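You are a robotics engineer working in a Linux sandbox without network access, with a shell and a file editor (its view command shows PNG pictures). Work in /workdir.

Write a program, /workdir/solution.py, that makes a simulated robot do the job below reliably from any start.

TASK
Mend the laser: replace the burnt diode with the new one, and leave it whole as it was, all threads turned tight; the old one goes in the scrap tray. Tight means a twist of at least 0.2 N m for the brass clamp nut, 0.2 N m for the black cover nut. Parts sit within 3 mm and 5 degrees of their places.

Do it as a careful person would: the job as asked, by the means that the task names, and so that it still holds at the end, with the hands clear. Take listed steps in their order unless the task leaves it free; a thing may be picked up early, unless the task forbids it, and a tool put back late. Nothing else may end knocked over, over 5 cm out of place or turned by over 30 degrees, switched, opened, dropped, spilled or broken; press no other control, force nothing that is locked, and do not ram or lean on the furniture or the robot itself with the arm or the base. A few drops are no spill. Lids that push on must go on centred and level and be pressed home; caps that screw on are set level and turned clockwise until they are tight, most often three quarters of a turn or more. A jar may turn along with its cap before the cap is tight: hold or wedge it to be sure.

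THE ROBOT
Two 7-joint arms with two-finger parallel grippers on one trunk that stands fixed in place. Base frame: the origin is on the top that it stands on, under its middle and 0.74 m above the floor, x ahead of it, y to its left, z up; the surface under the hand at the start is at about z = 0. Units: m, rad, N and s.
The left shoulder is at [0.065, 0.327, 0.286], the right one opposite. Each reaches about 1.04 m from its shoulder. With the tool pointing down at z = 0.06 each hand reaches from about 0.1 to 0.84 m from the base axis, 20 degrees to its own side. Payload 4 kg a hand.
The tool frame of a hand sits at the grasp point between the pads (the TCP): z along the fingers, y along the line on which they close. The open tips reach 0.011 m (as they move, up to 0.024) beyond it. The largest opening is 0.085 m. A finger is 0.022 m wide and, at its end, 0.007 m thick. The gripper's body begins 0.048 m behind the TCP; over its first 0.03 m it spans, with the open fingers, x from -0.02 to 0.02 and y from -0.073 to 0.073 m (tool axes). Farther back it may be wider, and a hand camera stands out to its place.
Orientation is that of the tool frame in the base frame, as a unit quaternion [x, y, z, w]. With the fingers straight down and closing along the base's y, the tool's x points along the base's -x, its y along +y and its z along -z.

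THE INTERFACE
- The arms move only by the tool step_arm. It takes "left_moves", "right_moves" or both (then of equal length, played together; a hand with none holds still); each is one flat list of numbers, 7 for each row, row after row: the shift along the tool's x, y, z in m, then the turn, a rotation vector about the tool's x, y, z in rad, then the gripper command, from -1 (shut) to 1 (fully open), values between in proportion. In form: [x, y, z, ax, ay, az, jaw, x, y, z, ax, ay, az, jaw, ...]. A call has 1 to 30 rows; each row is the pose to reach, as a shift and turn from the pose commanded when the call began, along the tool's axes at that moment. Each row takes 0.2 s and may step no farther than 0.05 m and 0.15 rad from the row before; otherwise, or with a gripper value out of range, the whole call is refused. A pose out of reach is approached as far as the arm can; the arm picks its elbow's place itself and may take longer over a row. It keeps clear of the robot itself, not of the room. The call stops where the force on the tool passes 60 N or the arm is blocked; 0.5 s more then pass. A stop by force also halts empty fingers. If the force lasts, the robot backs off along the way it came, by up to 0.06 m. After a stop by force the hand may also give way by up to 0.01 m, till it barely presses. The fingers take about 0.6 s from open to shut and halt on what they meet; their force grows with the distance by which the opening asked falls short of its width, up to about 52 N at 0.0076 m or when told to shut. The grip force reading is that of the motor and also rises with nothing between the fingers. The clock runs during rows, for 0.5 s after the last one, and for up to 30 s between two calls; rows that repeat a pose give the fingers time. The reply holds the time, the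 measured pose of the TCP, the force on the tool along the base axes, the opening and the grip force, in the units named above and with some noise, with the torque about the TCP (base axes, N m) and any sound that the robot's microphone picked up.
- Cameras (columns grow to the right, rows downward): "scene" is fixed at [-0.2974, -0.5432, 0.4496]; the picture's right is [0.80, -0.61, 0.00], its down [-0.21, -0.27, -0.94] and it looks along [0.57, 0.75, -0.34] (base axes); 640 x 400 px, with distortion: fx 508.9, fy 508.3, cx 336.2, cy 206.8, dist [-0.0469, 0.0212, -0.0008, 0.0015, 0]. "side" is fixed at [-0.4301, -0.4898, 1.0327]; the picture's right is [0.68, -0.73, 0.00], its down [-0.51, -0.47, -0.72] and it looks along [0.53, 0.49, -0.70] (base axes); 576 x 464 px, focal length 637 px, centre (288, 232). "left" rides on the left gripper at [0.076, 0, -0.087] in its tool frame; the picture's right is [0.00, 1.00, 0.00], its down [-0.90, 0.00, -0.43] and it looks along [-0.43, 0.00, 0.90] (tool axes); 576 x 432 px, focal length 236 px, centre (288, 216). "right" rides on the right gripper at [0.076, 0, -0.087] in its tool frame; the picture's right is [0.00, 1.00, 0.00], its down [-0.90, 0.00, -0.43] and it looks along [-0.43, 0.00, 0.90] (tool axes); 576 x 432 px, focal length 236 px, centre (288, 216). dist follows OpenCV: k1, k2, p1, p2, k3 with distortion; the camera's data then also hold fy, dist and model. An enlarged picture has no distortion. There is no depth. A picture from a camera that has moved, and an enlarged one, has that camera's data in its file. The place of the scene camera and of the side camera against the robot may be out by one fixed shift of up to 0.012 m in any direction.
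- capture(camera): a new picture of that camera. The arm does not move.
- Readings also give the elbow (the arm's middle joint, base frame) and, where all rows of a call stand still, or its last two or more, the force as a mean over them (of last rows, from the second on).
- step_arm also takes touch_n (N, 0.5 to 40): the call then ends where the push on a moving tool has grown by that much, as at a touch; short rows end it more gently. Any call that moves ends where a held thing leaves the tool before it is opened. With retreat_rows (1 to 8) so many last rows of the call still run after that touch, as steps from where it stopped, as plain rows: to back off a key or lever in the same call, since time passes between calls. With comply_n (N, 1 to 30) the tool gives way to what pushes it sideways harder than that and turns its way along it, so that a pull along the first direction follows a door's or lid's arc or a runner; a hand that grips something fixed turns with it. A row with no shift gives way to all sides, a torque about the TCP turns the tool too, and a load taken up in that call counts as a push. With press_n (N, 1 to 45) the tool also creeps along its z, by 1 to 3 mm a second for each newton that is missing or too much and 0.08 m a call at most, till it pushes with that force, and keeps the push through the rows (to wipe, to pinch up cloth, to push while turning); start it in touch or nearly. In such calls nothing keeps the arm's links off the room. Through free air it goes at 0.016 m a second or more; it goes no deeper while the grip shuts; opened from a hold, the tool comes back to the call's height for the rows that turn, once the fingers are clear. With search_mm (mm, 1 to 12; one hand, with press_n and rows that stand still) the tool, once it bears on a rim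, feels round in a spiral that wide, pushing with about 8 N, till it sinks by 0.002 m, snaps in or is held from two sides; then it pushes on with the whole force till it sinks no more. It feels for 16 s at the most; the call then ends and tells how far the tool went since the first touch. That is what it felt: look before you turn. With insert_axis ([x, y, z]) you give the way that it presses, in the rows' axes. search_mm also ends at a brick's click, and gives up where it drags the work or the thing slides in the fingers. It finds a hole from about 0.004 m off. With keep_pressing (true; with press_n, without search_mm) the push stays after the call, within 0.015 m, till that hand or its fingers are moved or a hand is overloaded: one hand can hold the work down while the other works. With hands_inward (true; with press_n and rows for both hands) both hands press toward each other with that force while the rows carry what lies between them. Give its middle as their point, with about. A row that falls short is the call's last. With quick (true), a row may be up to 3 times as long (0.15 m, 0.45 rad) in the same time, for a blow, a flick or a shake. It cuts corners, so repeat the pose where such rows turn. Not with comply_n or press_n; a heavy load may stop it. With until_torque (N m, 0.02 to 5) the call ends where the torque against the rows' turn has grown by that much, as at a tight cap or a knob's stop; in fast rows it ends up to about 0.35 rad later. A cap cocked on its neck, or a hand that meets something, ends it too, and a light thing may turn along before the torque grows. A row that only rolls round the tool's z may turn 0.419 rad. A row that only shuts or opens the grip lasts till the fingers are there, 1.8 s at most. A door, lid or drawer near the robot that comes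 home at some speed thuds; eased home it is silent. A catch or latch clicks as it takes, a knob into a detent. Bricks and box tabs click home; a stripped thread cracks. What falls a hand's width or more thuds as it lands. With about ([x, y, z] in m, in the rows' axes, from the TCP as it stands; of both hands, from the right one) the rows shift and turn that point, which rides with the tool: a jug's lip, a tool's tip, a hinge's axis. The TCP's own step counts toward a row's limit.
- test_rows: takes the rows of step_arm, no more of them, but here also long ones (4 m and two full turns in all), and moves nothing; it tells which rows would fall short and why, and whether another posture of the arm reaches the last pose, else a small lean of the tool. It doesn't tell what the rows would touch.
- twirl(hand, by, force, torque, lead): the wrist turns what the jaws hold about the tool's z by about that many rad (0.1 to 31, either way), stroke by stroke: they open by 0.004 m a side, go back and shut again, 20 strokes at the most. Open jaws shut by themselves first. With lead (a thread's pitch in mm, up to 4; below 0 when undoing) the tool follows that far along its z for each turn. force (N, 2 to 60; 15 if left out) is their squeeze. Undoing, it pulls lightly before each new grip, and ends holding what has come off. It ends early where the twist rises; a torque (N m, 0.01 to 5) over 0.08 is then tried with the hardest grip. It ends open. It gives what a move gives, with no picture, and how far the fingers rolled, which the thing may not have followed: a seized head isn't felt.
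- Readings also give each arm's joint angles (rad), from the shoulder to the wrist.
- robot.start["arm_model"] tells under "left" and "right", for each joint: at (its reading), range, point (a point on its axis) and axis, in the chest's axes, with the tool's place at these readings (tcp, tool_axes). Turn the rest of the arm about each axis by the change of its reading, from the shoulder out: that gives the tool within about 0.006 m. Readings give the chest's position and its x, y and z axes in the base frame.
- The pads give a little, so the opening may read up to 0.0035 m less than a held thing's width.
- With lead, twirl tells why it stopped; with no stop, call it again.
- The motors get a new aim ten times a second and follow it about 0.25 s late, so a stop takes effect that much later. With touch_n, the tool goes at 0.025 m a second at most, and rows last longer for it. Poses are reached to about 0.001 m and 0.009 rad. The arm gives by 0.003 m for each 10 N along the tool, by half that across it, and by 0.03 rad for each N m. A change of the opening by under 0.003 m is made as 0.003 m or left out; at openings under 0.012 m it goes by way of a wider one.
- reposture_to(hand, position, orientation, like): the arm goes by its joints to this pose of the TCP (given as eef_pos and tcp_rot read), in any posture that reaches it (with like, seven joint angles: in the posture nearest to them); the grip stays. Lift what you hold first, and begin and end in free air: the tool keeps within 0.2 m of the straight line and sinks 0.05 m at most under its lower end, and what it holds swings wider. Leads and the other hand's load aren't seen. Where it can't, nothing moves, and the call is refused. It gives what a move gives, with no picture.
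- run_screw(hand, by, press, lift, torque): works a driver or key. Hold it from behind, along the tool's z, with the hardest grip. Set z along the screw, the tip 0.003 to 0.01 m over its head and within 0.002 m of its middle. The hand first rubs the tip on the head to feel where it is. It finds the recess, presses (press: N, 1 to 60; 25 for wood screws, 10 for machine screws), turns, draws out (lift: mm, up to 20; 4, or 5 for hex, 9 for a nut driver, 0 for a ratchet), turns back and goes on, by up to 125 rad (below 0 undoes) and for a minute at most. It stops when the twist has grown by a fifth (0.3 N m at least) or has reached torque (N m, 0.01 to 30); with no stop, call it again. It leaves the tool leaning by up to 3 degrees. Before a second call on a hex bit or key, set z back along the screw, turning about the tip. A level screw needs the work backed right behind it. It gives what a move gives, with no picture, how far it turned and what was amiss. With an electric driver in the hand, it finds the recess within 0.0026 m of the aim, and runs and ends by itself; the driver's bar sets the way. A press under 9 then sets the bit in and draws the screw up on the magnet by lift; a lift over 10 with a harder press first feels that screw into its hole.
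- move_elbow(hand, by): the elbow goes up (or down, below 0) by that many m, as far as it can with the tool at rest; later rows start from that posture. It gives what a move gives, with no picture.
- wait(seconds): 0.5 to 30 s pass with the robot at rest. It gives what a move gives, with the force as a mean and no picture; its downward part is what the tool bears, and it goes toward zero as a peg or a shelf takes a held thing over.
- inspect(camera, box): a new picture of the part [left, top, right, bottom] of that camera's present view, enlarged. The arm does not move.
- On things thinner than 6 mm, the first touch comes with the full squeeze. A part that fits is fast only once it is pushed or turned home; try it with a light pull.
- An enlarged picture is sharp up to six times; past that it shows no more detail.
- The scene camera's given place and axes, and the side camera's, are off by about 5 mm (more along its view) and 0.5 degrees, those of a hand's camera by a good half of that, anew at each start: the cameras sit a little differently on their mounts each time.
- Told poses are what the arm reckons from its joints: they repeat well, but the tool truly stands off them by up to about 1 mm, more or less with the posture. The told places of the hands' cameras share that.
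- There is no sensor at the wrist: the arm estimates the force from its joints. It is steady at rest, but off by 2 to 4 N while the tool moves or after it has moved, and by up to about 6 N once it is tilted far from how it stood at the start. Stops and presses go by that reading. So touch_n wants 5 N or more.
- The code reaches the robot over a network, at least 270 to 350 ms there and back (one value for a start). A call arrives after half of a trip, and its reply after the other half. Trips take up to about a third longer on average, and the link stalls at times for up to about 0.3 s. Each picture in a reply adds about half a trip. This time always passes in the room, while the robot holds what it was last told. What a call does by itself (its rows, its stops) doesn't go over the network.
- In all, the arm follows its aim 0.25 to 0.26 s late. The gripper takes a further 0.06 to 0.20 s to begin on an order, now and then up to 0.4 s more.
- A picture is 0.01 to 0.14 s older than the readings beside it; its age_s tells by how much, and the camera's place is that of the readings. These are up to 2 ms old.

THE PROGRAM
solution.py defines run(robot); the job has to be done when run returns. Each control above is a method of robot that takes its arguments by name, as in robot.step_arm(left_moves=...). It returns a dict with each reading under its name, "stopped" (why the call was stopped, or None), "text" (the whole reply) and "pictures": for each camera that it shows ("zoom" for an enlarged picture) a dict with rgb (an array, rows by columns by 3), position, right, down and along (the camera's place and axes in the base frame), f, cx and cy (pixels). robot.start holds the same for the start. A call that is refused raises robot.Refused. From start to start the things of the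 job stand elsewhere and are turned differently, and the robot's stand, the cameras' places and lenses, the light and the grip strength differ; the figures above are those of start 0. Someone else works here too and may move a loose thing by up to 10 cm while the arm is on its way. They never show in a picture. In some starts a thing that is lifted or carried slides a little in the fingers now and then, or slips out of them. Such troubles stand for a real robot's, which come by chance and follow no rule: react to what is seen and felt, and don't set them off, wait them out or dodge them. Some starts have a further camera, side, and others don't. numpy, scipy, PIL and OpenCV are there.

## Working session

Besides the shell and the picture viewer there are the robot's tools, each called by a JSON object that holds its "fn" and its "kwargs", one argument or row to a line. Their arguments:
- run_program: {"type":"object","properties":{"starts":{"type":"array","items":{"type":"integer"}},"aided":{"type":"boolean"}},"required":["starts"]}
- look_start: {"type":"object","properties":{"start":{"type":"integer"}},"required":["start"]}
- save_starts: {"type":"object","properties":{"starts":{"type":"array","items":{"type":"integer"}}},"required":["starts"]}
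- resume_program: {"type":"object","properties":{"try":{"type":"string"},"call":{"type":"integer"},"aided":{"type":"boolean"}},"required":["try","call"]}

Start 0 reads:
time_s: 0.0
left_eef_pos: [0.4217, 0.3436, 0.3433]
left_tcp_rot: [-0.001, 1.0, 0.0, 0.001]
left_ft_force: [0.0, 0.0, 0.0]
left_wrist_torque: [0.0, 0.0, 0.0]
left_grip_width: 0.0853
left_grasp_force: 0.0
left_joint angles: [2.063, -0.684, 1.319, 1.637, 0.663, 1.676, 2.41]
left_elbow: [0.192, 0.555, 0.616]
right_eef_pos: [0.3743, -0.0329, 0.3407]
right_tcp_rot: [0.0, 1.0, 0.0, 0.0]
right_ft_force: [0.0, 0.0, 0.0]
right_wrist_torque: [0.0, 0.0, 0.0]
right_grip_width: 0.0853
right_grasp_force: 0.1
right_joint angles: [0.682, 0.295, -0.099, 1.401, 0.03, 1.449, 2.36]
right_elbow: [0.158, -0.2571, 0.689]
chest position: [-0.0002, -0.0002, 0.2857]
chest axes: [[1.0, 0.0004, 0.0], [-0.0004, 1.0, 0.0], [0.0, 0.0, 1.0]]
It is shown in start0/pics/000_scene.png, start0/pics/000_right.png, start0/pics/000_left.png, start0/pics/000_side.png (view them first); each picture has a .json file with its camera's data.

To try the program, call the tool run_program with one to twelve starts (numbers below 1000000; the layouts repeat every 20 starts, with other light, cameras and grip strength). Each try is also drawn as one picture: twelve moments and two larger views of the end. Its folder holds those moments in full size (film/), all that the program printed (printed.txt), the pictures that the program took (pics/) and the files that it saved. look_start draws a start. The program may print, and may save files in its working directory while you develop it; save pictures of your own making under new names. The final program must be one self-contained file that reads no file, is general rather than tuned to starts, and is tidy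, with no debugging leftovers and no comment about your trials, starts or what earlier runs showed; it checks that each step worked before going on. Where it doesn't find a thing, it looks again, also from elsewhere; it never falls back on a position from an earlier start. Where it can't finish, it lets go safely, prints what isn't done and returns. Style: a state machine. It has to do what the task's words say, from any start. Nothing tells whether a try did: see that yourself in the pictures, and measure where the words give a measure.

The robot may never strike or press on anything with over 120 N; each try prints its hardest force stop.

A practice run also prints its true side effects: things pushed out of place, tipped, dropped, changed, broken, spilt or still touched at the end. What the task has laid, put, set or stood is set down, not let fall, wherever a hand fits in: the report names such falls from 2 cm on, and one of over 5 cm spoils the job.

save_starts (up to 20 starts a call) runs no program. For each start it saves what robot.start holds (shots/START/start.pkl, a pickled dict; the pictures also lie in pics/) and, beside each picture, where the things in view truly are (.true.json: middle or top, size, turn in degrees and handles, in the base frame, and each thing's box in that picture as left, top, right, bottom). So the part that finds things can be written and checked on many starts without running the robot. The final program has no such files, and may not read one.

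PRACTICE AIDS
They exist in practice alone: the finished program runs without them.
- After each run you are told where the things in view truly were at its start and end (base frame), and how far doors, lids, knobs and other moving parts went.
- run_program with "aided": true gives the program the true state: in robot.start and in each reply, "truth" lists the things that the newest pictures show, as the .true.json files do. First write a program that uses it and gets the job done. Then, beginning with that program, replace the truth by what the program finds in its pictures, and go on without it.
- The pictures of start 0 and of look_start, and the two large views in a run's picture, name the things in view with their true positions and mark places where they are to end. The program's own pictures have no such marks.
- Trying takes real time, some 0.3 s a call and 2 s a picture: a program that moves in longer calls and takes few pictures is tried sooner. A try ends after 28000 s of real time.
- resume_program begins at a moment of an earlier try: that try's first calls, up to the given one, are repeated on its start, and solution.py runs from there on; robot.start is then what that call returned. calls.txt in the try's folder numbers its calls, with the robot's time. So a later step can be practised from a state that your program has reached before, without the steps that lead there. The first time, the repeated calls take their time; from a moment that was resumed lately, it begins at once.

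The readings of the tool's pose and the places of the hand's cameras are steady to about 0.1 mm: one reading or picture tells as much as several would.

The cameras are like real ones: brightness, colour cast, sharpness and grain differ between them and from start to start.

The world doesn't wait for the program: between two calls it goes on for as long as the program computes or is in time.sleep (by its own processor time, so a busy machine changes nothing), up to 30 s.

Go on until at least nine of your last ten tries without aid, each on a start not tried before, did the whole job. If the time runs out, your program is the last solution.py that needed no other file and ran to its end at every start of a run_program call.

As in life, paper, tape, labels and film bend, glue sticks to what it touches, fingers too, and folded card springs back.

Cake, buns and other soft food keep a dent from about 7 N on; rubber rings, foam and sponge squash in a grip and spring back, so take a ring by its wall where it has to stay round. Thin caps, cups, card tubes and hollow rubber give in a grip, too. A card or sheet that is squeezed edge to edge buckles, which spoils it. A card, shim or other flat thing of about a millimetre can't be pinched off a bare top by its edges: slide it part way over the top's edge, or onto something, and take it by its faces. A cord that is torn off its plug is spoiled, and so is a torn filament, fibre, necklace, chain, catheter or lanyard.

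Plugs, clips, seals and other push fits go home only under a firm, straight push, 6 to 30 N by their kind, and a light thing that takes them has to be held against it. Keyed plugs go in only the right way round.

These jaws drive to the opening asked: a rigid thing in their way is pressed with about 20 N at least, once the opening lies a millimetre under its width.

```bash
cd /workdir; ls -laR . | head -50; cat start0/pics/*.json; nproc; free -g; python3 -V
```

```text
.:
total 16
drwxr-xr-x  4 agent agent 4096 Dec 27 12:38 .
drwxr-xr-x 22 root  root  4096 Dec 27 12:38 ..
drwxr-xr-x  2 agent agent 4096 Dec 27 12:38 pics
drwxr-xr-x  3 agent agent 4096 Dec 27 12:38 start0

./pics:
total 8
drwxr-xr-x 2 agent agent 4096 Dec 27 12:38 .
drwxr-xr-x 4 agent agent 4096 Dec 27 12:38 ..

./start0:
total 12
drwxr-xr-x 3 agent agent 4096 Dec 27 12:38 .
drwxr-xr-x 4 agent agent 4096 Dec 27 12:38 ..
drwxr-xr-x 2 agent agent 4096 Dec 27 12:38 pics

./start0/pics:
total 1424
drwxr-xr-x 2 agent agent   4096 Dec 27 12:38 .
drwxr-xr-x 3 agent agent   4096 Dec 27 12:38 ..
-rw-r--r-- 1 agent agent    195 Jan  1  1970 000_left.json
-rw-r--r-- 1 agent agent 330021 Jan  1  1970 000_left.png
-rw-r--r-- 1 agent agent    197 Jan  1  1970 000_right.json
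-rw-r--r-- 1 agent agent 346672 Jan  1  1970 000_right.png
-rw-r--r-- 1 agent agent    277 Jan  1  1970 000_scene.json
-rw-r--r-- 1 agent agent 351030 Jan  1  1970 000_scene.png
-rw-r--r-- 1 agent agent    200 Jan  1  1970 000_side.json
-rw-r--r-- 1 agent agent 399019 Jan  1  1970 000_side.png
{"position": [0.3453, 0.3429, 0.4303], "right": [-0.0014, 1.0, 0.0002], "down": [0.9025, 0.0012, 0.4306], "along": [0.4306, 0.0007, -0.9025], "f": 236.3, "cx": 288.0, "cy": 216.0, "age_s": 0.106}{"position": [0.2984, -0.0333, 0.4271], "right": [0.001, 1.0, -0.0007], "down": [0.9034, -0.0006, 0.4288], "along": [0.4288, -0.0011, -0.9034], "f": 236.3, "cx": 288.0, "cy": 216.0, "age_s": 0.102}{"position": [-0.2974, -0.5432, 0.4496], "right": [0.7955, -0.606, 0.0], "down": [-0.2083, -0.2734, -0.9391], "along": [0.5691, 0.747, -0.3437], "f": 508.9, "cx": 336.2, "cy": 206.8, "fy": 508.3, "dist": [-0.0469, 0.0212, -0.0008, 0.0015, 0], "model": "radial", "age_s": 0.113}{"position": [-0.4301, -0.4898, 1.0327], "right": [0.6781, -0.7349, 0.0], "down": [-0.5109, -0.4714, -0.7188], "along": [0.5283, 0.4875, -0.6952], "f": 637.4, "cx": 288.0, "cy": 232.0, "age_s": 0.106}2
               total        used        free      shared  buff/cache   available
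Mem:               3           0           3           0           0           3
Swap:              0           0           0
Python 3.13.15
```

View /workdir/start0/pics/000_scene.png

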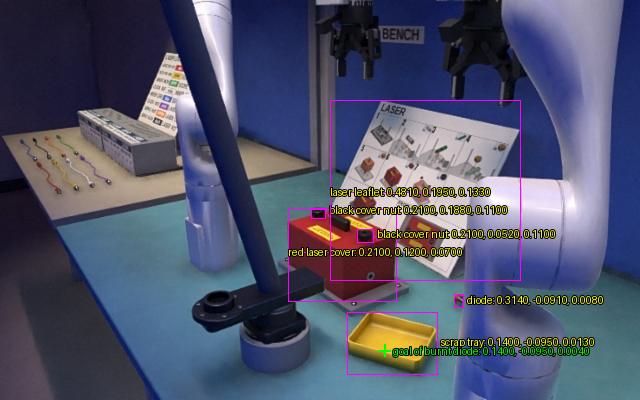

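View /workdir/start0/pics/000_right.png

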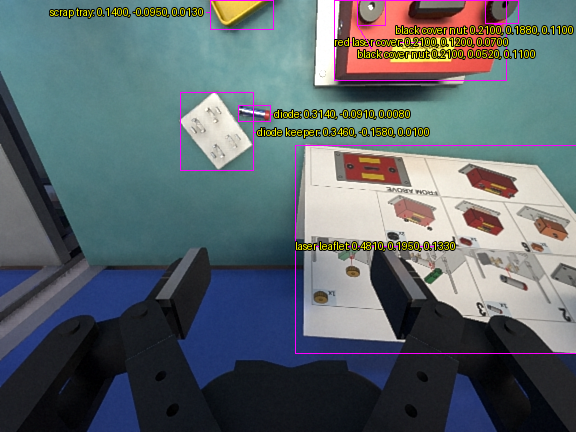

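View /workdir/start0/pics/000_left.png

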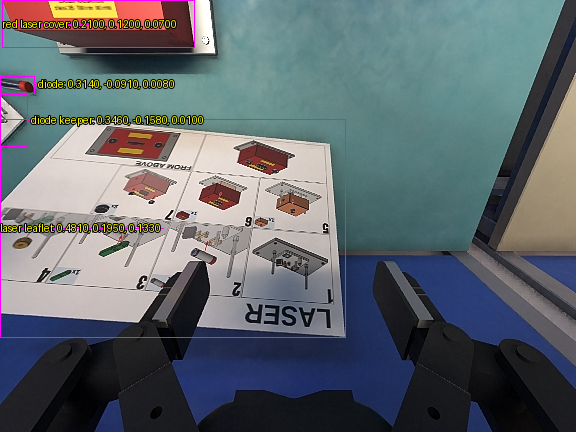

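View /workdir/start0/pics/000_side.png

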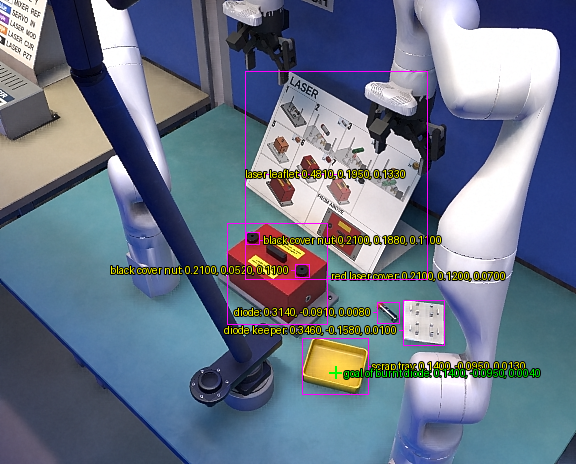

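{"fn": "save_starts", "kwargs": {
  "starts": [0,1,2,3,4,5,6,7,8,9,10,11,12,13,14,15,16,17,18,19]
}}

```text
shots/0: start.pkl, pics/000_scene.true.json, pics/000_right.true.json, pics/000_left.true.json, pics/000_side.true.json
shots/1: start.pkl, pics/000_scene.true.json, pics/000_right.true.json, pics/000_left.true.json, pics/000_side.true.json
shots/2: start.pkl, pics/000_scene.true.json, pics/000_right.true.json, pics/000_left.true.json, pics/000_side.true.json
shots/3: start.pkl, pics/000_scene.true.json, pics/000_right.true.json, pics/000_left.true.json, pics/000_side.true.json
shots/4: start.pkl, pics/000_scene.true.json, pics/000_right.true.json, pics/000_left.true.json, pics/000_side.true.json
shots/5: start.pkl, pics/000_scene.true.json, pics/000_right.true.json, pics/000_left.true.json, pics/000_side.true.json
shots/6: start.pkl, pics/000_scene.true.json, pics/000_right.true.json, pics/000_left.true.json, pics/000_side.true.json
shots/7: start.pkl, pics/000_scene.true.json, pics/000_right.true.json, pics/000_left.true.json, pics/000_side.true.json
shots/8: start.pkl, pics/000_scene.true.json, pics/000_right.true.json, pics/000_left.true.json, pics/000_side.true.json
shots/9: start.pkl, pics/000_scene.true.json, pics/000_right.true.json, pics/000_left.true.json, pics/000_side.true.json
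shots/10: start.pkl, pics/000_scene.true.json, pics/000_right.true.json, pics/000_left.true.json, pics/000_side.true.json
shots/11: start.pkl, pics/000_scene.true.json, pics/000_right.true.json, pics/000_left.true.json, pics/000_side.true.json
shots/12: start.pkl, pics/000_scene.true.json, pics/000_right.true.json, pics/000_left.true.json, pics/000_side.true.json
shots/13: start.pkl, pics/000_scene.true.json, pics/000_right.true.json, pics/000_left.true.json, pics/000_side.true.json
shots/14: start.pkl, pics/000_scene.true.json, pics/000_right.true.json, pics/000_left.true.json, pics/000_side.true.json
shots/15: start.pkl, pics/000_scene.true.json, pics/000_right.true.json, pics/000_left.true.json, pics/000_side.true.json
shots/16: start.pkl, pics/000_scene.true.json, pics/000_right.true.json, pics/000_left.true.json, pics/000_side.true.json
shots/17: start.pkl, pics/000_scene.true.json, pics/000_right.true.json, pics/000_left.true.json, pics/000_side.true.json
shots/18: start.pkl, pics/000_scene.true.json, pics/000_right.true.json, pics/000_left.true.json, pics/000_side.true.json
shots/19: start.pkl, pics/000_scene.true.json, pics/000_right.true.json, pics/000_left.true.json, pics/000_side.true.json
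```

```bash
cd /workdir; ls shots shots/0 shots/0/pics; cat shots/0/pics/*side*.true.json; python3 -c "
import pickle
d=pickle.load(open('shots/0/start.pkl','rb'))
for k,v in d.items():
    if k!='pictures': print(k,v)
"
```

```text
shots:
0
1
10
11
12
13
14
15
16
17
18
19
2
3
4
5
6
7
8
9

shots/0:
pics
start.pkl

shots/0/pics:
000_left.json
000_left.png
000_left.true.json
000_right.json
000_right.png
000_right.true.json
000_scene.json
000_scene.png
000_scene.true.json
000_side.json
000_side.png
000_side.true.json
{"time_s": 0.0, "things": [{"name": "diode", "centre": [0.314, -0.091, 0.008], "size": [0.05, 0.016, 0.016], "yaw": -100.0, "tilt": 75, "foot_top_z": [-0.002, 0.018], "box": [377, 302, 399, 323]}, {"name": "red laser cover", "centre": [0.21, 0.12, 0.07], "size": [0.17, 0.116, 0.111], "yaw": -90.0, "tilt": 0, "foot_top_z": [0.014, 0.125], "box": [227, 223, 327, 324]}, {"name": "black cover nut", "centre": [0.21, 0.188, 0.11], "size": [0.026, 0.026, 0.015], "yaw": -90.0, "tilt": 0, "foot_top_z": [0.103, 0.118], "box": [246, 232, 259, 244]}, {"name": "black cover nut", "centre": [0.21, 0.052, 0.11], "size": [0.026, 0.026, 0.015], "yaw": -90.0, "tilt": 0, "foot_top_z": [0.103, 0.118], "box": [295, 264, 309, 277]}, {"name": "scrap tray", "top": [0.14, -0.095, 0.004], "size": [0.098, 0.078], "yaw": 117.0}, {"name": "laser leaflet", "centre": [0.481, 0.195, 0.133], "size": [0.42, 0.193, 0.265], "yaw": -95.0, "tilt": 0, "foot_top_z": [0.0, 0.265], "box": [245, 71, 427, 279]}, {"name": "diode keeper", "centre": [0.346, -0.158, 0.01], "size": [0.08, 0.1, 0.02], "yaw": -57.0, "tilt": 0, "foot_top_z": [0.0, 0.02], "box": [403, 300, 444, 345]}, {"name": "scrap tray", "centre": [0.14, -0.095, 0.013], "size": [0.11, 0.09, 0.025], "yaw": -63.0, "tilt": 0, "foot_top_z": [0.0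, 0.025], "box": [302, 338, 368, 394]}]}stopped None
text time_s: 0.0
left_eef_pos: [0.4217, 0.3436, 0.3433]
left_tcp_rot: [-0.001, 1.0, 0.0, 0.001]
left_ft_force: [0.0, 0.0, 0.0]
left_wrist_torque: [0.0, 0.0, 0.0]
left_grip_width: 0.0853
left_grasp_force: 0.0
left_joint angles: [2.063, -0.684, 1.319, 1.637, 0.663, 1.676, 2.41]
left_elbow: [0.192, 0.555, 0.616]
right_eef_pos: [0.3743, -0.0329, 0.3407]
right_tcp_rot: [0.0, 1.0, 0.0, 0.0]
right_ft_force: [0.0, 0.0, 0.0]
right_wrist_torque: [0.0, 0.0, 0.0]
right_grip_width: 0.0853
right_grasp_force: 0.1
right_joint angles: [0.682, 0.295, -0.099, 1.401, 0.03, 1.449, 2.36]
right_elbow: [0.158, -0.2571, 0.689]
chest position: [-0.0002, -0.0002, 0.2857]
chest axes: [[1.0, 0.0004, 0.0], [-0.0004, 1.0, 0.0], [0.0, 0.0, 1.0]]
time_s 0.0
left_eef_pos [0.4217, 0.3436, 0.3433]
left_tcp_rot [-0.001, 1.0, 0.0, 0.001]
left_ft_force [0.0, 0.0, 0.0]
left_wrist_torque [0.0, 0.0, 0.0]
left_grip_width 0.0853
left_grasp_force 0.0
left_joint angles [2.063, -0.684, 1.319, 1.637, 0.663, 1.676, 2.41]
left_elbow [0.192, 0.555, 0.616]
right_eef_pos [0.3743, -0.0329, 0.3407]
right_tcp_rot [0.0, 1.0, 0.0, 0.0]
right_ft_force [0.0, 0.0, 0.0]
right_wrist_torque [0.0, 0.0, 0.0]
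right_grip_width 0.0853
right_grasp_force 0.1
right_joint angles [0.682, 0.295, -0.099, 1.401, 0.03, 1.449, 2.36]
right_elbow [0.158, -0.2571, 0.689]
chest position [-0.0002, -0.0002, 0.2857]
chest axes [[1.0, 0.0004, 0.0], [-0.0004, 1.0, 0.0], [0.0, 0.0, 1.0]]
arm_model {'left': {'at': [2.06263, -0.68399, 1.31982, 1.63729, 0.66392, 1.67552, 2.411], 'range': [[-3.05433, 3.05433], [-2.19911, 2.19911], [-3.05433, 3.05433], [0.03491, 2.53073], [-3.05433, 3.05433], [-2.04204, 2.04204], [-3.05433, 3.05433]], 'point': [[0.06, 0.33, -0.1283], [0.0647, 0.3275, 0.0], [0.1331, 0.4416, 0.1631], [0.1922, 0.5553, 0.3301], [0.3431, 0.4137, 0.3559], [0.4215, 0.3434, 0.367], [0.4216, 0.3433, 0.1996]], 'axis': [[0.0, 0.0, -1.0], [0.8815, -0.4722, 0.0], [0.2984, 0.5569, 0.7751], [0.5735, 0.5445, -0.612], [0.7414, -0.6628, 0.1051], [0.6664, 0.7456, 0.001], [0.0011, 0.0004, -1.0]], 'slides': [False, False, False, False, False, False, False], 'tcp': [0.4218, 0.3434, 0.0575], 'tool_axes': [[-1.0, -0.0012, -0.0011], [-0.0012, 1.0, 0.0004], [0.0011, 0.0004, -1.0]]}, 'right': {'at': [0.68155, 0.29496, -0.10018, 1.40063, 0.02915, 1.44793, 2.35951], 'range': [[-3.05433, 3.05433], [-2.19911, 2.19911], [-3.05433, 3.05433], [0.03491, 2.53073], [-3.05433, 3.05433], [-2.04204, 2.04204], [-3.05433, 3.05433]], 'point': [[0.06, -0.33, -0.1283], [0.0634, -0.3342, 0.0], [0.1149, -0.3006, 0.2013], [0.1579, -0.2575, 0.4028], [0.3003, -0.1073, 0.3774], [0.3748, -0.0332, 0.3643], [0.3746, -0.0331, 0.1969]], 'axis': [[0.0, 0.0, 1.0], [-0.6301, 0.7765, 0.0], [-0.2257, -0.1831, -0.9568], [-0.7013, 0.7123, 0.0291], [-0.7047, -0.6988, 0.123], [-0.7041, 0.7101, 0.0001], [0.0004, 0.0003, 1.0]], 'slides': [False, False, False, False, False, False, False], 'tcp': [0.3746, -0.0332, 0.0548], 'tool_axes': [[-1.0, 0.0009, 0.0004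], [0.0009, 1.0, -0.0003], [-0.0004, -0.0003, -1.0]]}}
```

```bash
cd /workdir; python3 -c "
import pickle,json,glob,os
for s in range(20):
    d=pickle.load(open(f'shots/{s}/start.pkl','rb'))
    print('---',s,list(d['pictures']),d['left_eef_pos'],d['right_eef_pos'],d['chest position'], d['right_tcp_rot'], d['arm_model']['left']['point'][1], d['arm_model']['right']['point'][1])
    seen={}
    for f in glob.glob(f'shots/{s}/pics/*.true.json'):
        for t in json.load(open(f))['things']:
            if 'centre' in t:
                seen[(t['name'],tuple(t['centre']))]=t
    for k in sorted(seen):
        t=seen[k]; print('   ',t['name'],t['centre'],t['size'],t['yaw'],t.get('tilt'),t.get('foot_top_z'))
"
```

```text
--- 0 ['scene', 'right', 'left', 'side'] [0.4217, 0.3436, 0.3433] [0.3743, -0.0329, 0.3407] [-0.0002, -0.0002, 0.2857] [0.0, 1.0, 0.0, 0.0] [0.0647, 0.3275, 0.0] [0.0634, -0.3342, 0.0]
    black cover nut [0.21, 0.052, 0.11] [0.026, 0.026, 0.015] -90.0 0 [0.103, 0.118]
    black cover nut [0.21, 0.188, 0.11] [0.026, 0.026, 0.015] -90.0 0 [0.103, 0.118]
    diode [0.314, -0.091, 0.008] [0.05, 0.016, 0.016] -100.0 75 [-0.002, 0.018]
    diode keeper [0.346, -0.158, 0.01] [0.08, 0.1, 0.02] -57.0 0 [0.0, 0.02]
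    laser leaflet [0.481, 0.195, 0.133] [0.42, 0.193, 0.265] -95.0 0 [0.0, 0.265]
    red laser cover [0.21, 0.12, 0.07] [0.17, 0.116, 0.111] -90.0 0 [0.014, 0.125]
    scrap tray [0.14, -0.095, 0.013] [0.11, 0.09, 0.025] -63.0 0 [0.0, 0.025]
--- 1 ['scene', 'right', 'left', 'side'] [0.469, 0.5325, 0.3397] [0.3764, 0.0014, 0.3387] [-0.0001, 0.0, 0.286] [0.0, 1.0, 0.0, 0.0] [0.0597, 0.3354, 0.0] [0.0639, -0.3337, 0.0]
    black cover nut [0.21, 0.102, 0.11] [0.026, 0.026, 0.015] -90.0 0 [0.103, 0.118]
    black cover nut [0.21, 0.238, 0.11] [0.026, 0.026, 0.015] -90.0 0 [0.103, 0.118]
    diode [0.348, 0.021, 0.008] [0.05, 0.016, 0.016] -96.0 0 [0.0, 0.016]
    diode keeper [0.3, -0.065, 0.01] [0.08, 0.1, 0.02] -90.0 0 [0.0, 0.02]
    laser leaflet [0.474, 0.296, 0.133] [0.42, 0.193, 0.265] -93.0 0 [0.0, 0.265]
    red laser cover [0.21, 0.17, 0.07] [0.17, 0.116, 0.111] -90.0 0 [0.014, 0.125]
    scrap tray [0.258, -0.2, 0.013] [0.11, 0.09, 0.025] -126.0 0 [0.0, 0.025]
--- 2 ['scene', 'right', 'left', 'side'] [0.3574, 0.5153, 0.393] [0.3758, 0.0189, 0.38] [0.0001, -0.0001, 0.2858] [0.0, 1.0, 0.0, 0.0] [0.0592, 0.3353, 0.0] [0.064, -0.3336, 0.0]
    black cover nut [0.21, 0.152, 0.11] [0.026, 0.026, 0.015] -90.0 0 [0.103, 0.118]
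    black cover nut [0.21, 0.288, 0.11] [0.026, 0.026, 0.015] -90.0 0 [0.103, 0.118]
    diode [0.347, 0.018, 0.008] [0.05, 0.016, 0.016] 178.0 0 [0.0, 0.016]
    diode keeper [0.308, -0.042, 0.01] [0.08, 0.1, 0.02] -78.0 0 [0.0, 0.02]
    laser leaflet [0.495, 0.235, 0.133] [0.42, 0.193, 0.265] -91.0 0 [0.0, 0.265]
    red laser cover [0.21, 0.22, 0.07] [0.17, 0.116, 0.111] -90.0 0 [0.014, 0.125]
    scrap tray [0.149, 0.021, 0.013] [0.11, 0.09, 0.025] -130.0 0 [0.0, 0.025]
--- 3 ['scene', 'right', 'left', 'side'] [0.3793, 0.3905, 0.3443] [0.3754, 0.0218, 0.3039] [-0.0001, 0.0002, 0.286] [0.001, 1.0, 0.002, -0.001] [0.0558, 0.3266, 0.0] [0.0642, -0.3334, 0.0]
    black cover nut [0.16, 0.102, 0.11] [0.026, 0.026, 0.015] -90.0 0 [0.103, 0.118]
    black cover nut [0.16, 0.238, 0.11] [0.026, 0.026, 0.015] -90.0 0 [0.103, 0.118]
    diode [0.147, -0.071, 0.008] [0.05, 0.016, 0.016] 54.0 0 [0.0, 0.016]
    diode keeper [0.25, -0.065, 0.01] [0.08, 0.1, 0.02] -90.0 0 [0.0, 0.02]
    laser leaflet [0.367, 0.288, 0.133] [0.42, 0.193, 0.265] -90.0 0 [0.0, 0.265]
    red laser cover [0.16, 0.17, 0.07] [0.17, 0.116, 0.111] -90.0 0 [0.014, 0.125]
--- 4 ['scene', 'right', 'left', 'side'] [0.3638, 0.4938, 0.3997] [0.3764, 0.004, 0.318] [0.0001, 0.0, 0.2858] [-0.001, 1.0, 0.002, 0.001] [0.0593, 0.3353, 0.0] [0.0639, -0.3337, 0.0]
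    black cover nut [0.16, 0.102, 0.11] [0.026, 0.026, 0.015] -90.0 0 [0.103, 0.118]
    black cover nut [0.16, 0.238, 0.11] [0.026, 0.026, 0.015] -90.0 0 [0.103, 0.118]
    diode [0.264, 0.217, 0.008] [0.05, 0.016, 0.016] 101.0 0 [0.0, 0.016]
    diode keeper [0.25, -0.065, 0.01] [0.08, 0.1, 0.02] -90.0 0 [0.0, 0.02]
    laser leaflet [0.419, 0.09, 0.133] [0.42, 0.193, 0.265] -91.0 0 [0.0, 0.265]
    red laser cover [0.16, 0.17, 0.07] [0.17, 0.116, 0.111] -90.0 0 [0.014, 0.125]
    scrap tray [0.119, -0.073, 0.013] [0.11, 0.09, 0.025] -83.0 0 [0.0, 0.025]
--- 5 ['scene', 'right', 'left', 'side'] [0.519, 0.3541, 0.3047] [0.4488, -0.0993, 0.3007] [-0.0001, -0.0001, 0.286] [-0.001, 1.0, 0.0, 0.0] [0.0629, 0.3345, 0.0] [0.061, -0.3353, 0.0]
    black cover nut [0.26, 0.052, 0.11] [0.026, 0.026, 0.015] -90.0 0 [0.103, 0.118]
    black cover nut [0.26, 0.188, 0.11] [0.026, 0.026, 0.015] -90.0 0 [0.103, 0.118]
    diode [0.229, -0.14, 0.008] [0.05, 0.016, 0.016] 33.0 0 [0.0, 0.016]
    diode keeper [0.35, -0.115, 0.01] [0.08, 0.1, 0.02] -90.0 0 [0.0, 0.02]
    laser leaflet [0.486, 0.154, 0.133] [0.42, 0.193, 0.265] -88.0 0 [0.0, 0.265]
    red laser cover [0.26, 0.12, 0.07] [0.17, 0.116, 0.111] -90.0 0 [0.014, 0.125]
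--- 6 ['scene', 'right', 'left', 'side'] [0.3868, 0.4933, 0.3827] [0.3735, 0.0454, 0.3068] [0.0, -0.0001, 0.2858] [-0.001, 1.0, 0.0, 0.0] [0.06, 0.3354, 0.0] [0.0643, -0.3333, 0.0]
    black cover nut [0.16, 0.052, 0.11] [0.026, 0.026, 0.015] -90.0 0 [0.103, 0.118]
    black cover nut [0.16, 0.188, 0.11] [0.026, 0.026, 0.015] -90.0 0 [0.103, 0.118]
    diode [0.065, 0.146, 0.008] [0.05, 0.016, 0.016] -81.0 0 [0.0, 0.016]
    diode keeper [0.25, -0.115, 0.01] [0.08, 0.1, 0.02] -90.0 0 [0.0, 0.02]
    laser leaflet [0.435, 0.177, 0.133] [0.42, 0.193, 0.265] -86.0 0 [0.0, 0.265]
    red laser cover [0.16, 0.12, 0.07] [0.17, 0.116, 0.111] -90.0 0 [0.014, 0.125]
--- 7 ['scene', 'right', 'left', 'side'] [0.3871, 0.4931, 0.3031] [0.3742, 0.0276, 0.2802] [0.0001, 0.0, 0.2859] [0.0, 1.0, 0.0, -0.001] [0.0605, 0.3354, 0.0] [0.064, -0.3336, 0.0]
    black cover nut [0.21, 0.152, 0.11] [0.026, 0.026, 0.015] -90.0 0 [0.103, 0.118]
    diode [0.339, 0.15, 0.008] [0.05, 0.016, 0.016] 71.0 0 [0.0, 0.016]
    diode keeper [0.3, -0.015, 0.01] [0.08, 0.1, 0.02] -90.0 0 [0.0, 0.02]
    laser leaflet [0.49, 0.122, 0.133] [0.42, 0.193, 0.265] -94.0 0 [0.0, 0.265]
    red laser cover [0.21, 0.22, 0.07] [0.17, 0.116, 0.111] -90.0 0 [0.014, 0.125]
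    scrap tray [0.162, -0.032, 0.013] [0.11, 0.09, 0.025] -109.0 0 [0.0, 0.025]
--- 8 ['scene', 'right', 'left', 'side'] [0.3368, 0.314, 0.4041] [0.4597, -0.0041, 0.3691] [-0.0, 0.0001, 0.2857] [-0.001, 1.0, 0.0, 0.0] [0.0654, 0.3303, 0.0] [0.0633, -0.3343, 0.0]
    black cover nut [0.21, 0.102, 0.11] [0.026, 0.026, 0.015] -90.0 0 [0.103, 0.118]
    black cover nut [0.21, 0.238, 0.11] [0.026, 0.026, 0.015] -90.0 0 [0.103, 0.118]
    diode [0.329, -0.135, 0.012] [0.05, 0.016, 0.016] -82.0 18 [-0.002, 0.026]
    diode keeper [0.333, -0.068, 0.01] [0.08, 0.1, 0.02] -66.0 0 [0.0, 0.02]
    laser leaflet [0.464, 0.234, 0.133] [0.42, 0.193, 0.265] -98.0 0 [0.0, 0.265]
    red laser cover [0.21, 0.17, 0.07] [0.17, 0.116, 0.111] -90.0 0 [0.014, 0.125]
--- 9 ['scene', 'right', 'left', 'side'] [0.4399, 0.3196, 0.3007] [0.3716, -0.0595, 0.3019] [-0.0, -0.0001, 0.2857] [0.001, 1.0, 0.0, 0.0] [0.0644, 0.3269, 0.0] [0.0629, -0.3345, 0.0]
    black cover nut [0.31, 0.102, 0.11] [0.026, 0.026, 0.015] -90.0 0 [0.103, 0.118]
    black cover nut [0.31, 0.238, 0.11] [0.026, 0.026, 0.015] -90.0 0 [0.103, 0.118]
    diode [0.438, 0.013, 0.008] [0.05, 0.016, 0.016] 94.0 0 [0.0, 0.016]
    diode keeper [0.4, -0.065, 0.01] [0.08, 0.1, 0.02] -90.0 0 [0.0, 0.02]
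    laser leaflet [0.582, 0.13, 0.133] [0.42, 0.193, 0.265] -86.0 0 [0.0, 0.265]
    red laser cover [0.31, 0.17, 0.07] [0.17, 0.116, 0.111] -90.0 0 [0.014, 0.125]
    scrap tray [0.265, -0.145, 0.013] [0.11, 0.09, 0.025] -86.0 0 [0.0, 0.025]
--- 10 ['scene', 'right', 'left', 'side'] [0.4263, 0.3361, 0.3906] [0.3739, -0.0455, 0.3015] [-0.0, 0.0, 0.2857] [0.002, 1.0, 0.002, -0.001] [0.0646, 0.3327, 0.0] [0.0632, -0.3343, 0.0]
    black cover nut [0.26, 0.052, 0.11] [0.026, 0.026, 0.015] -90.0 0 [0.103, 0.118]
    black cover nut [0.26, 0.188, 0.11] [0.026, 0.026, 0.015] -90.0 0 [0.103, 0.118]
    diode [0.378, -0.024, 0.008] [0.05, 0.016, 0.016] -179.0 0 [0.0, 0.016]
    diode keeper [0.35, -0.115, 0.01] [0.08, 0.1, 0.02] -90.0 0 [0.0, 0.02]
    laser leaflet [0.536, 0.112, 0.133] [0.42, 0.193, 0.265] -87.0 0 [0.0, 0.265]
    red laser cover [0.26, 0.12, 0.07] [0.17, 0.116, 0.111] -90.0 0 [0.014, 0.125]
    scrap tray [0.195, -0.09, 0.013] [0.11, 0.09, 0.025] 154.0 0 [0.0, 0.025]
--- 11 ['scene', 'right', 'left', 'side'] [0.3647, 0.4462, 0.3851] [0.3764, -0.0054, 0.2802] [-0.0001, -0.0001, 0.2858] [0.0, 1.0, 0.0, 0.0] [0.0595, 0.3353, 0.0] [0.0638, -0.3338, 0.0]
    black cover nut [0.31, 0.102, 0.11] [0.026, 0.026, 0.015] -90.0 0 [0.103, 0.118]
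    black cover nut [0.31, 0.238, 0.11] [0.026, 0.026, 0.015] -90.0 0 [0.103, 0.118]
    diode [0.204, 0.136, 0.008] [0.05, 0.016, 0.016] -9.0 0 [0.0, 0.016]
    diode keeper [0.4, -0.065, 0.01] [0.08, 0.1, 0.02] -90.0 0 [0.0, 0.02]
    laser leaflet [0.545, 0.253, 0.133] [0.42, 0.193, 0.265] -77.0 0 [0.0, 0.265]
    red laser cover [0.31, 0.17, 0.07] [0.17, 0.116, 0.111] -90.0 0 [0.014, 0.125]
    scrap tray [0.212, -0.126, 0.013] [0.11, 0.09, 0.025] -64.0 0 [0.0, 0.025]
--- 12 ['scene', 'right', 'left', 'side'] [0.3601, 0.2858, 0.4015] [0.3739, -0.0437, 0.4084] [-0.0002, -0.0, 0.2859] [0.0, 1.0, 0.0, 0.001] [0.0648, 0.3275, 0.0] [0.0637, -0.3339, 0.0]
    black cover nut [0.31, 0.102, 0.11] [0.026, 0.026, 0.015] -90.0 0 [0.103, 0.118]
    black cover nut [0.31, 0.238, 0.11] [0.026, 0.026, 0.015] -90.0 0 [0.103, 0.118]
    diode [0.23, 0.03, 0.008] [0.05, 0.016, 0.016] 50.0 0 [0.0, 0.016]
    diode keeper [0.4, -0.065, 0.01] [0.08, 0.1, 0.02] -90.0 0 [0.0, 0.02]
    laser leaflet [0.558, 0.275, 0.133] [0.42, 0.193, 0.265] -87.0 0 [0.0, 0.265]
    red laser cover [0.31, 0.17, 0.07] [0.17, 0.116, 0.111] -90.0 0 [0.014, 0.125]
--- 13 ['scene', 'right', 'left', 'side'] [0.4112, 0.3558, 0.4045] [0.4594, -0.0251, 0.3622] [0.0, -0.0, 0.2858] [0.0, 1.0, 0.0, 0.0] [0.0553, 0.3326, 0.0] [0.0631, -0.3344, 0.0]
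    black cover nut [0.21, 0.102, 0.11] [0.026, 0.026, 0.015] -90.0 0 [0.103, 0.118]
    black cover nut [0.21, 0.238, 0.11] [0.026, 0.026, 0.015] -90.0 0 [0.103, 0.118]
    diode [0.279, -0.047, 0.012] [0.05, 0.016, 0.016] 140.0 15 [-0.001, 0.026]
    diode keeper [0.215, -0.027, 0.01] [0.08, 0.1, 0.02] -109.0 0 [0.0, 0.02]
    laser leaflet [0.458, 0.222, 0.133] [0.42, 0.193, 0.265] -75.0 0 [0.0, 0.265]
    red laser cover [0.21, 0.17, 0.07] [0.17, 0.116, 0.111] -90.0 0 [0.014, 0.125]
--- 14 ['scene', 'right', 'left', 'side'] [0.4107, 0.3566, 0.3695] [0.3742, -0.0361, 0.3165] [-0.0001, -0.0001, 0.2856] [-0.001, 1.0, -0.001, 0.0] [0.065, 0.3281, 0.0] [0.0633, -0.3342, 0.0]
    black cover nut [0.26, 0.052, 0.11] [0.026, 0.026, 0.015] -90.0 0 [0.103, 0.118]
    black cover nut [0.26, 0.188, 0.11] [0.026, 0.026, 0.015] -90.0 0 [0.103, 0.118]
    diode [0.295, -0.025, 0.008] [0.05, 0.016, 0.016] -23.0 0 [0.0, 0.016]
    diode keeper [0.35, -0.115, 0.01] [0.08, 0.1, 0.02] -90.0 0 [0.0, 0.02]
    laser leaflet [0.503, 0.192, 0.133] [0.42, 0.193, 0.265] -97.0 0 [0.0, 0.265]
    red laser cover [0.26, 0.12, 0.07] [0.17, 0.116, 0.111] -90.0 0 [0.014, 0.125]
    scrap tray [0.116, -0.112, 0.013] [0.11, 0.09, 0.025] -97.0 0 [0.0, 0.025]
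--- 15 ['scene', 'right', 'left', 'side'] [0.323, 0.1937, 0.3861] [0.3667, -0.0843, 0.3729] [-0.0, 0.0001, 0.2859] [0.0, 1.0, 0.001, 0.0] [0.063, 0.3345, 0.0] [0.0622, -0.3349, 0.0]
    black cover nut [0.26, 0.052, 0.11] [0.026, 0.026, 0.015] -90.0 0 [0.103, 0.118]
    black cover nut [0.26, 0.188, 0.11] [0.026, 0.026, 0.015] -90.0 0 [0.103, 0.118]
    diode [0.312, -0.171, 0.008] [0.05, 0.016, 0.016] 138.0 75 [-0.002, 0.018]
    diode keeper [0.36, -0.124, 0.01] [0.08, 0.1, 0.02] -118.0 0 [0.0, 0.02]
    laser leaflet [0.475, 0.213, 0.133] [0.42, 0.193, 0.265] -84.0 0 [0.0, 0.265]
    red laser cover [0.26, 0.12, 0.07] [0.17, 0.116, 0.111] -90.0 0 [0.014, 0.125]
    scrap tray [0.18, -0.152, 0.013] [0.11, 0.09, 0.025] -106.0 0 [0.0, 0.025]
--- 16 ['scene', 'right', 'left', 'side'] [0.427, 0.1714, 0.3217] [0.3537, -0.1285, 0.3739] [0.0, -0.0001, 0.2857] [0.0, 1.0, 0.0, 0.0] [0.0583, 0.3351, 0.0] [0.0611, -0.3353, 0.0]
    black cover nut [0.31, 0.002, 0.11] [0.026, 0.026, 0.015] -90.0 0 [0.103, 0.118]
    black cover nut [0.31, 0.138, 0.11] [0.026, 0.026, 0.015] -90.0 0 [0.103, 0.118]
    diode [0.421, -0.012, 0.008] [0.05, 0.016, 0.016] 121.0 0 [0.0, 0.016]
    diode keeper [0.4, -0.165, 0.01] [0.08, 0.1, 0.02] -90.0 0 [0.0, 0.02]
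    laser leaflet [0.601, 0.003, 0.133] [0.42, 0.193, 0.265] -90.0 0 [0.0, 0.265]
    red laser cover [0.31, 0.07, 0.07] [0.17, 0.116, 0.111] -90.0 0 [0.014, 0.125]
    scrap tray [0.177, -0.185, 0.013] [0.11, 0.09, 0.025] -103.0 0 [0.0, 0.025]
--- 17 ['scene', 'right', 'left', 'side'] [0.4169, 0.5997, 0.3408] [0.3729, 0.0502, 0.2803] [-0.0001, -0.0002, 0.2859] [0.0, 1.0, 0.0, 0.0] [0.0583, 0.3351, 0.0] [0.0641, -0.3334, 0.0]
    black cover nut [0.26, 0.152, 0.11] [0.026, 0.026, 0.015] -90.0 0 [0.103, 0.118]
    black cover nut [0.26, 0.288, 0.11] [0.026, 0.026, 0.015] -90.0 0 [0.103, 0.118]
    diode [0.362, 0.107, 0.008] [0.05, 0.016, 0.016] -151.0 0 [0.0, 0.016]
    diode keeper [0.35, -0.015, 0.01] [0.08, 0.1, 0.02] -90.0 0 [0.0, 0.02]
    laser leaflet [0.525, 0.278, 0.133] [0.42, 0.193, 0.265] -90.0 0 [0.0, 0.265]
    red laser cover [0.26, 0.22, 0.07] [0.17, 0.116, 0.111] -90.0 0 [0.014, 0.125]
    scrap tray [0.203, 0.033, 0.013] [0.11, 0.09, 0.025] 149.0 0 [0.0, 0.025]
--- 18 ['scene', 'right', 'left', 'side'] [0.4857, 0.3695, 0.308] [0.3755, -0.0252, 0.399] [0.0, -0.0002, 0.2856] [0.001, 1.0, -0.001, 0.0] [0.0634, 0.3342, 0.0] [0.0637, -0.3339, 0.0]
    black cover nut [0.31, 0.102, 0.11] [0.026, 0.026, 0.015] -90.0 0 [0.103, 0.118]
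    black cover nut [0.31, 0.238, 0.11] [0.026, 0.026, 0.015] -90.0 0 [0.103, 0.118]
    diode [0.455, 0.026, 0.008] [0.05, 0.016, 0.016] 136.0 0 [0.0, 0.016]
    diode keeper [0.4, -0.065, 0.01] [0.08, 0.1, 0.02] -90.0 0 [0.0, 0.02]
    laser leaflet [0.619, 0.17, 0.133] [0.42, 0.193, 0.265] -90.0 0 [0.0, 0.265]
    red laser cover [0.31, 0.17, 0.07] [0.17, 0.116, 0.111] -90.0 0 [0.014, 0.125]
    scrap tray [0.189, -0.13, 0.013] [0.11, 0.09, 0.025] -74.0 0 [0.0, 0.025]
--- 19 ['scene', 'right', 'left', 'side'] [0.4441, 0.4338, 0.3392] [0.3765, 0.0052, 0.3153] [-0.0, 0.0001, 0.2858] [0.0, 1.0, 0.001, 0.0] [0.0608, 0.3353, 0.0] [0.0639, -0.3337, 0.0]
    black cover nut [0.26, 0.102, 0.11] [0.026, 0.026, 0.015] -90.0 0 [0.103, 0.118]
    black cover nut [0.26, 0.238, 0.11] [0.026, 0.026, 0.015] -90.0 0 [0.103, 0.118]
    diode [0.255, -0.06, 0.008] [0.05, 0.016, 0.016] 157.0 0 [0.0, 0.016]
    diode keeper [0.35, -0.065, 0.01] [0.08, 0.1, 0.02] -90.0 0 [0.0, 0.02]
    laser leaflet [0.502, 0.238, 0.133] [0.42, 0.193, 0.265] -75.0 0 [0.0, 0.265]
    red laser cover [0.26, 0.17, 0.07] [0.17, 0.116, 0.111] -90.0 0 [0.014, 0.125]
```

```bash
cd /workdir; mkdir -p v; python3 -c "
import cv2,numpy as np
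for cam in ['side','scene','right','left']:
  for h in range(2):
    ims=[]
    for s in range(h*10,h*10+10):
        im=cv2.imread(f'shots/{s}/pics/000_{cam}.png')
        if im is None: im=np.zeros((400,500,3),np.uint8)
        im=cv2.resize(im,(480,380)); cv2.putText(im,str(s),(5,25),0,0.9,(0,255,255),2); ims.append(im)
    ims+= [np.zeros_like(ims[0])]*2
    cv2.imwrite(f'v/{cam}{h}.jpg',np.vstack([np.hstack(ims[i*4:i*4+4]) for i in range(3)]))
"
```

```text
(no output)
```

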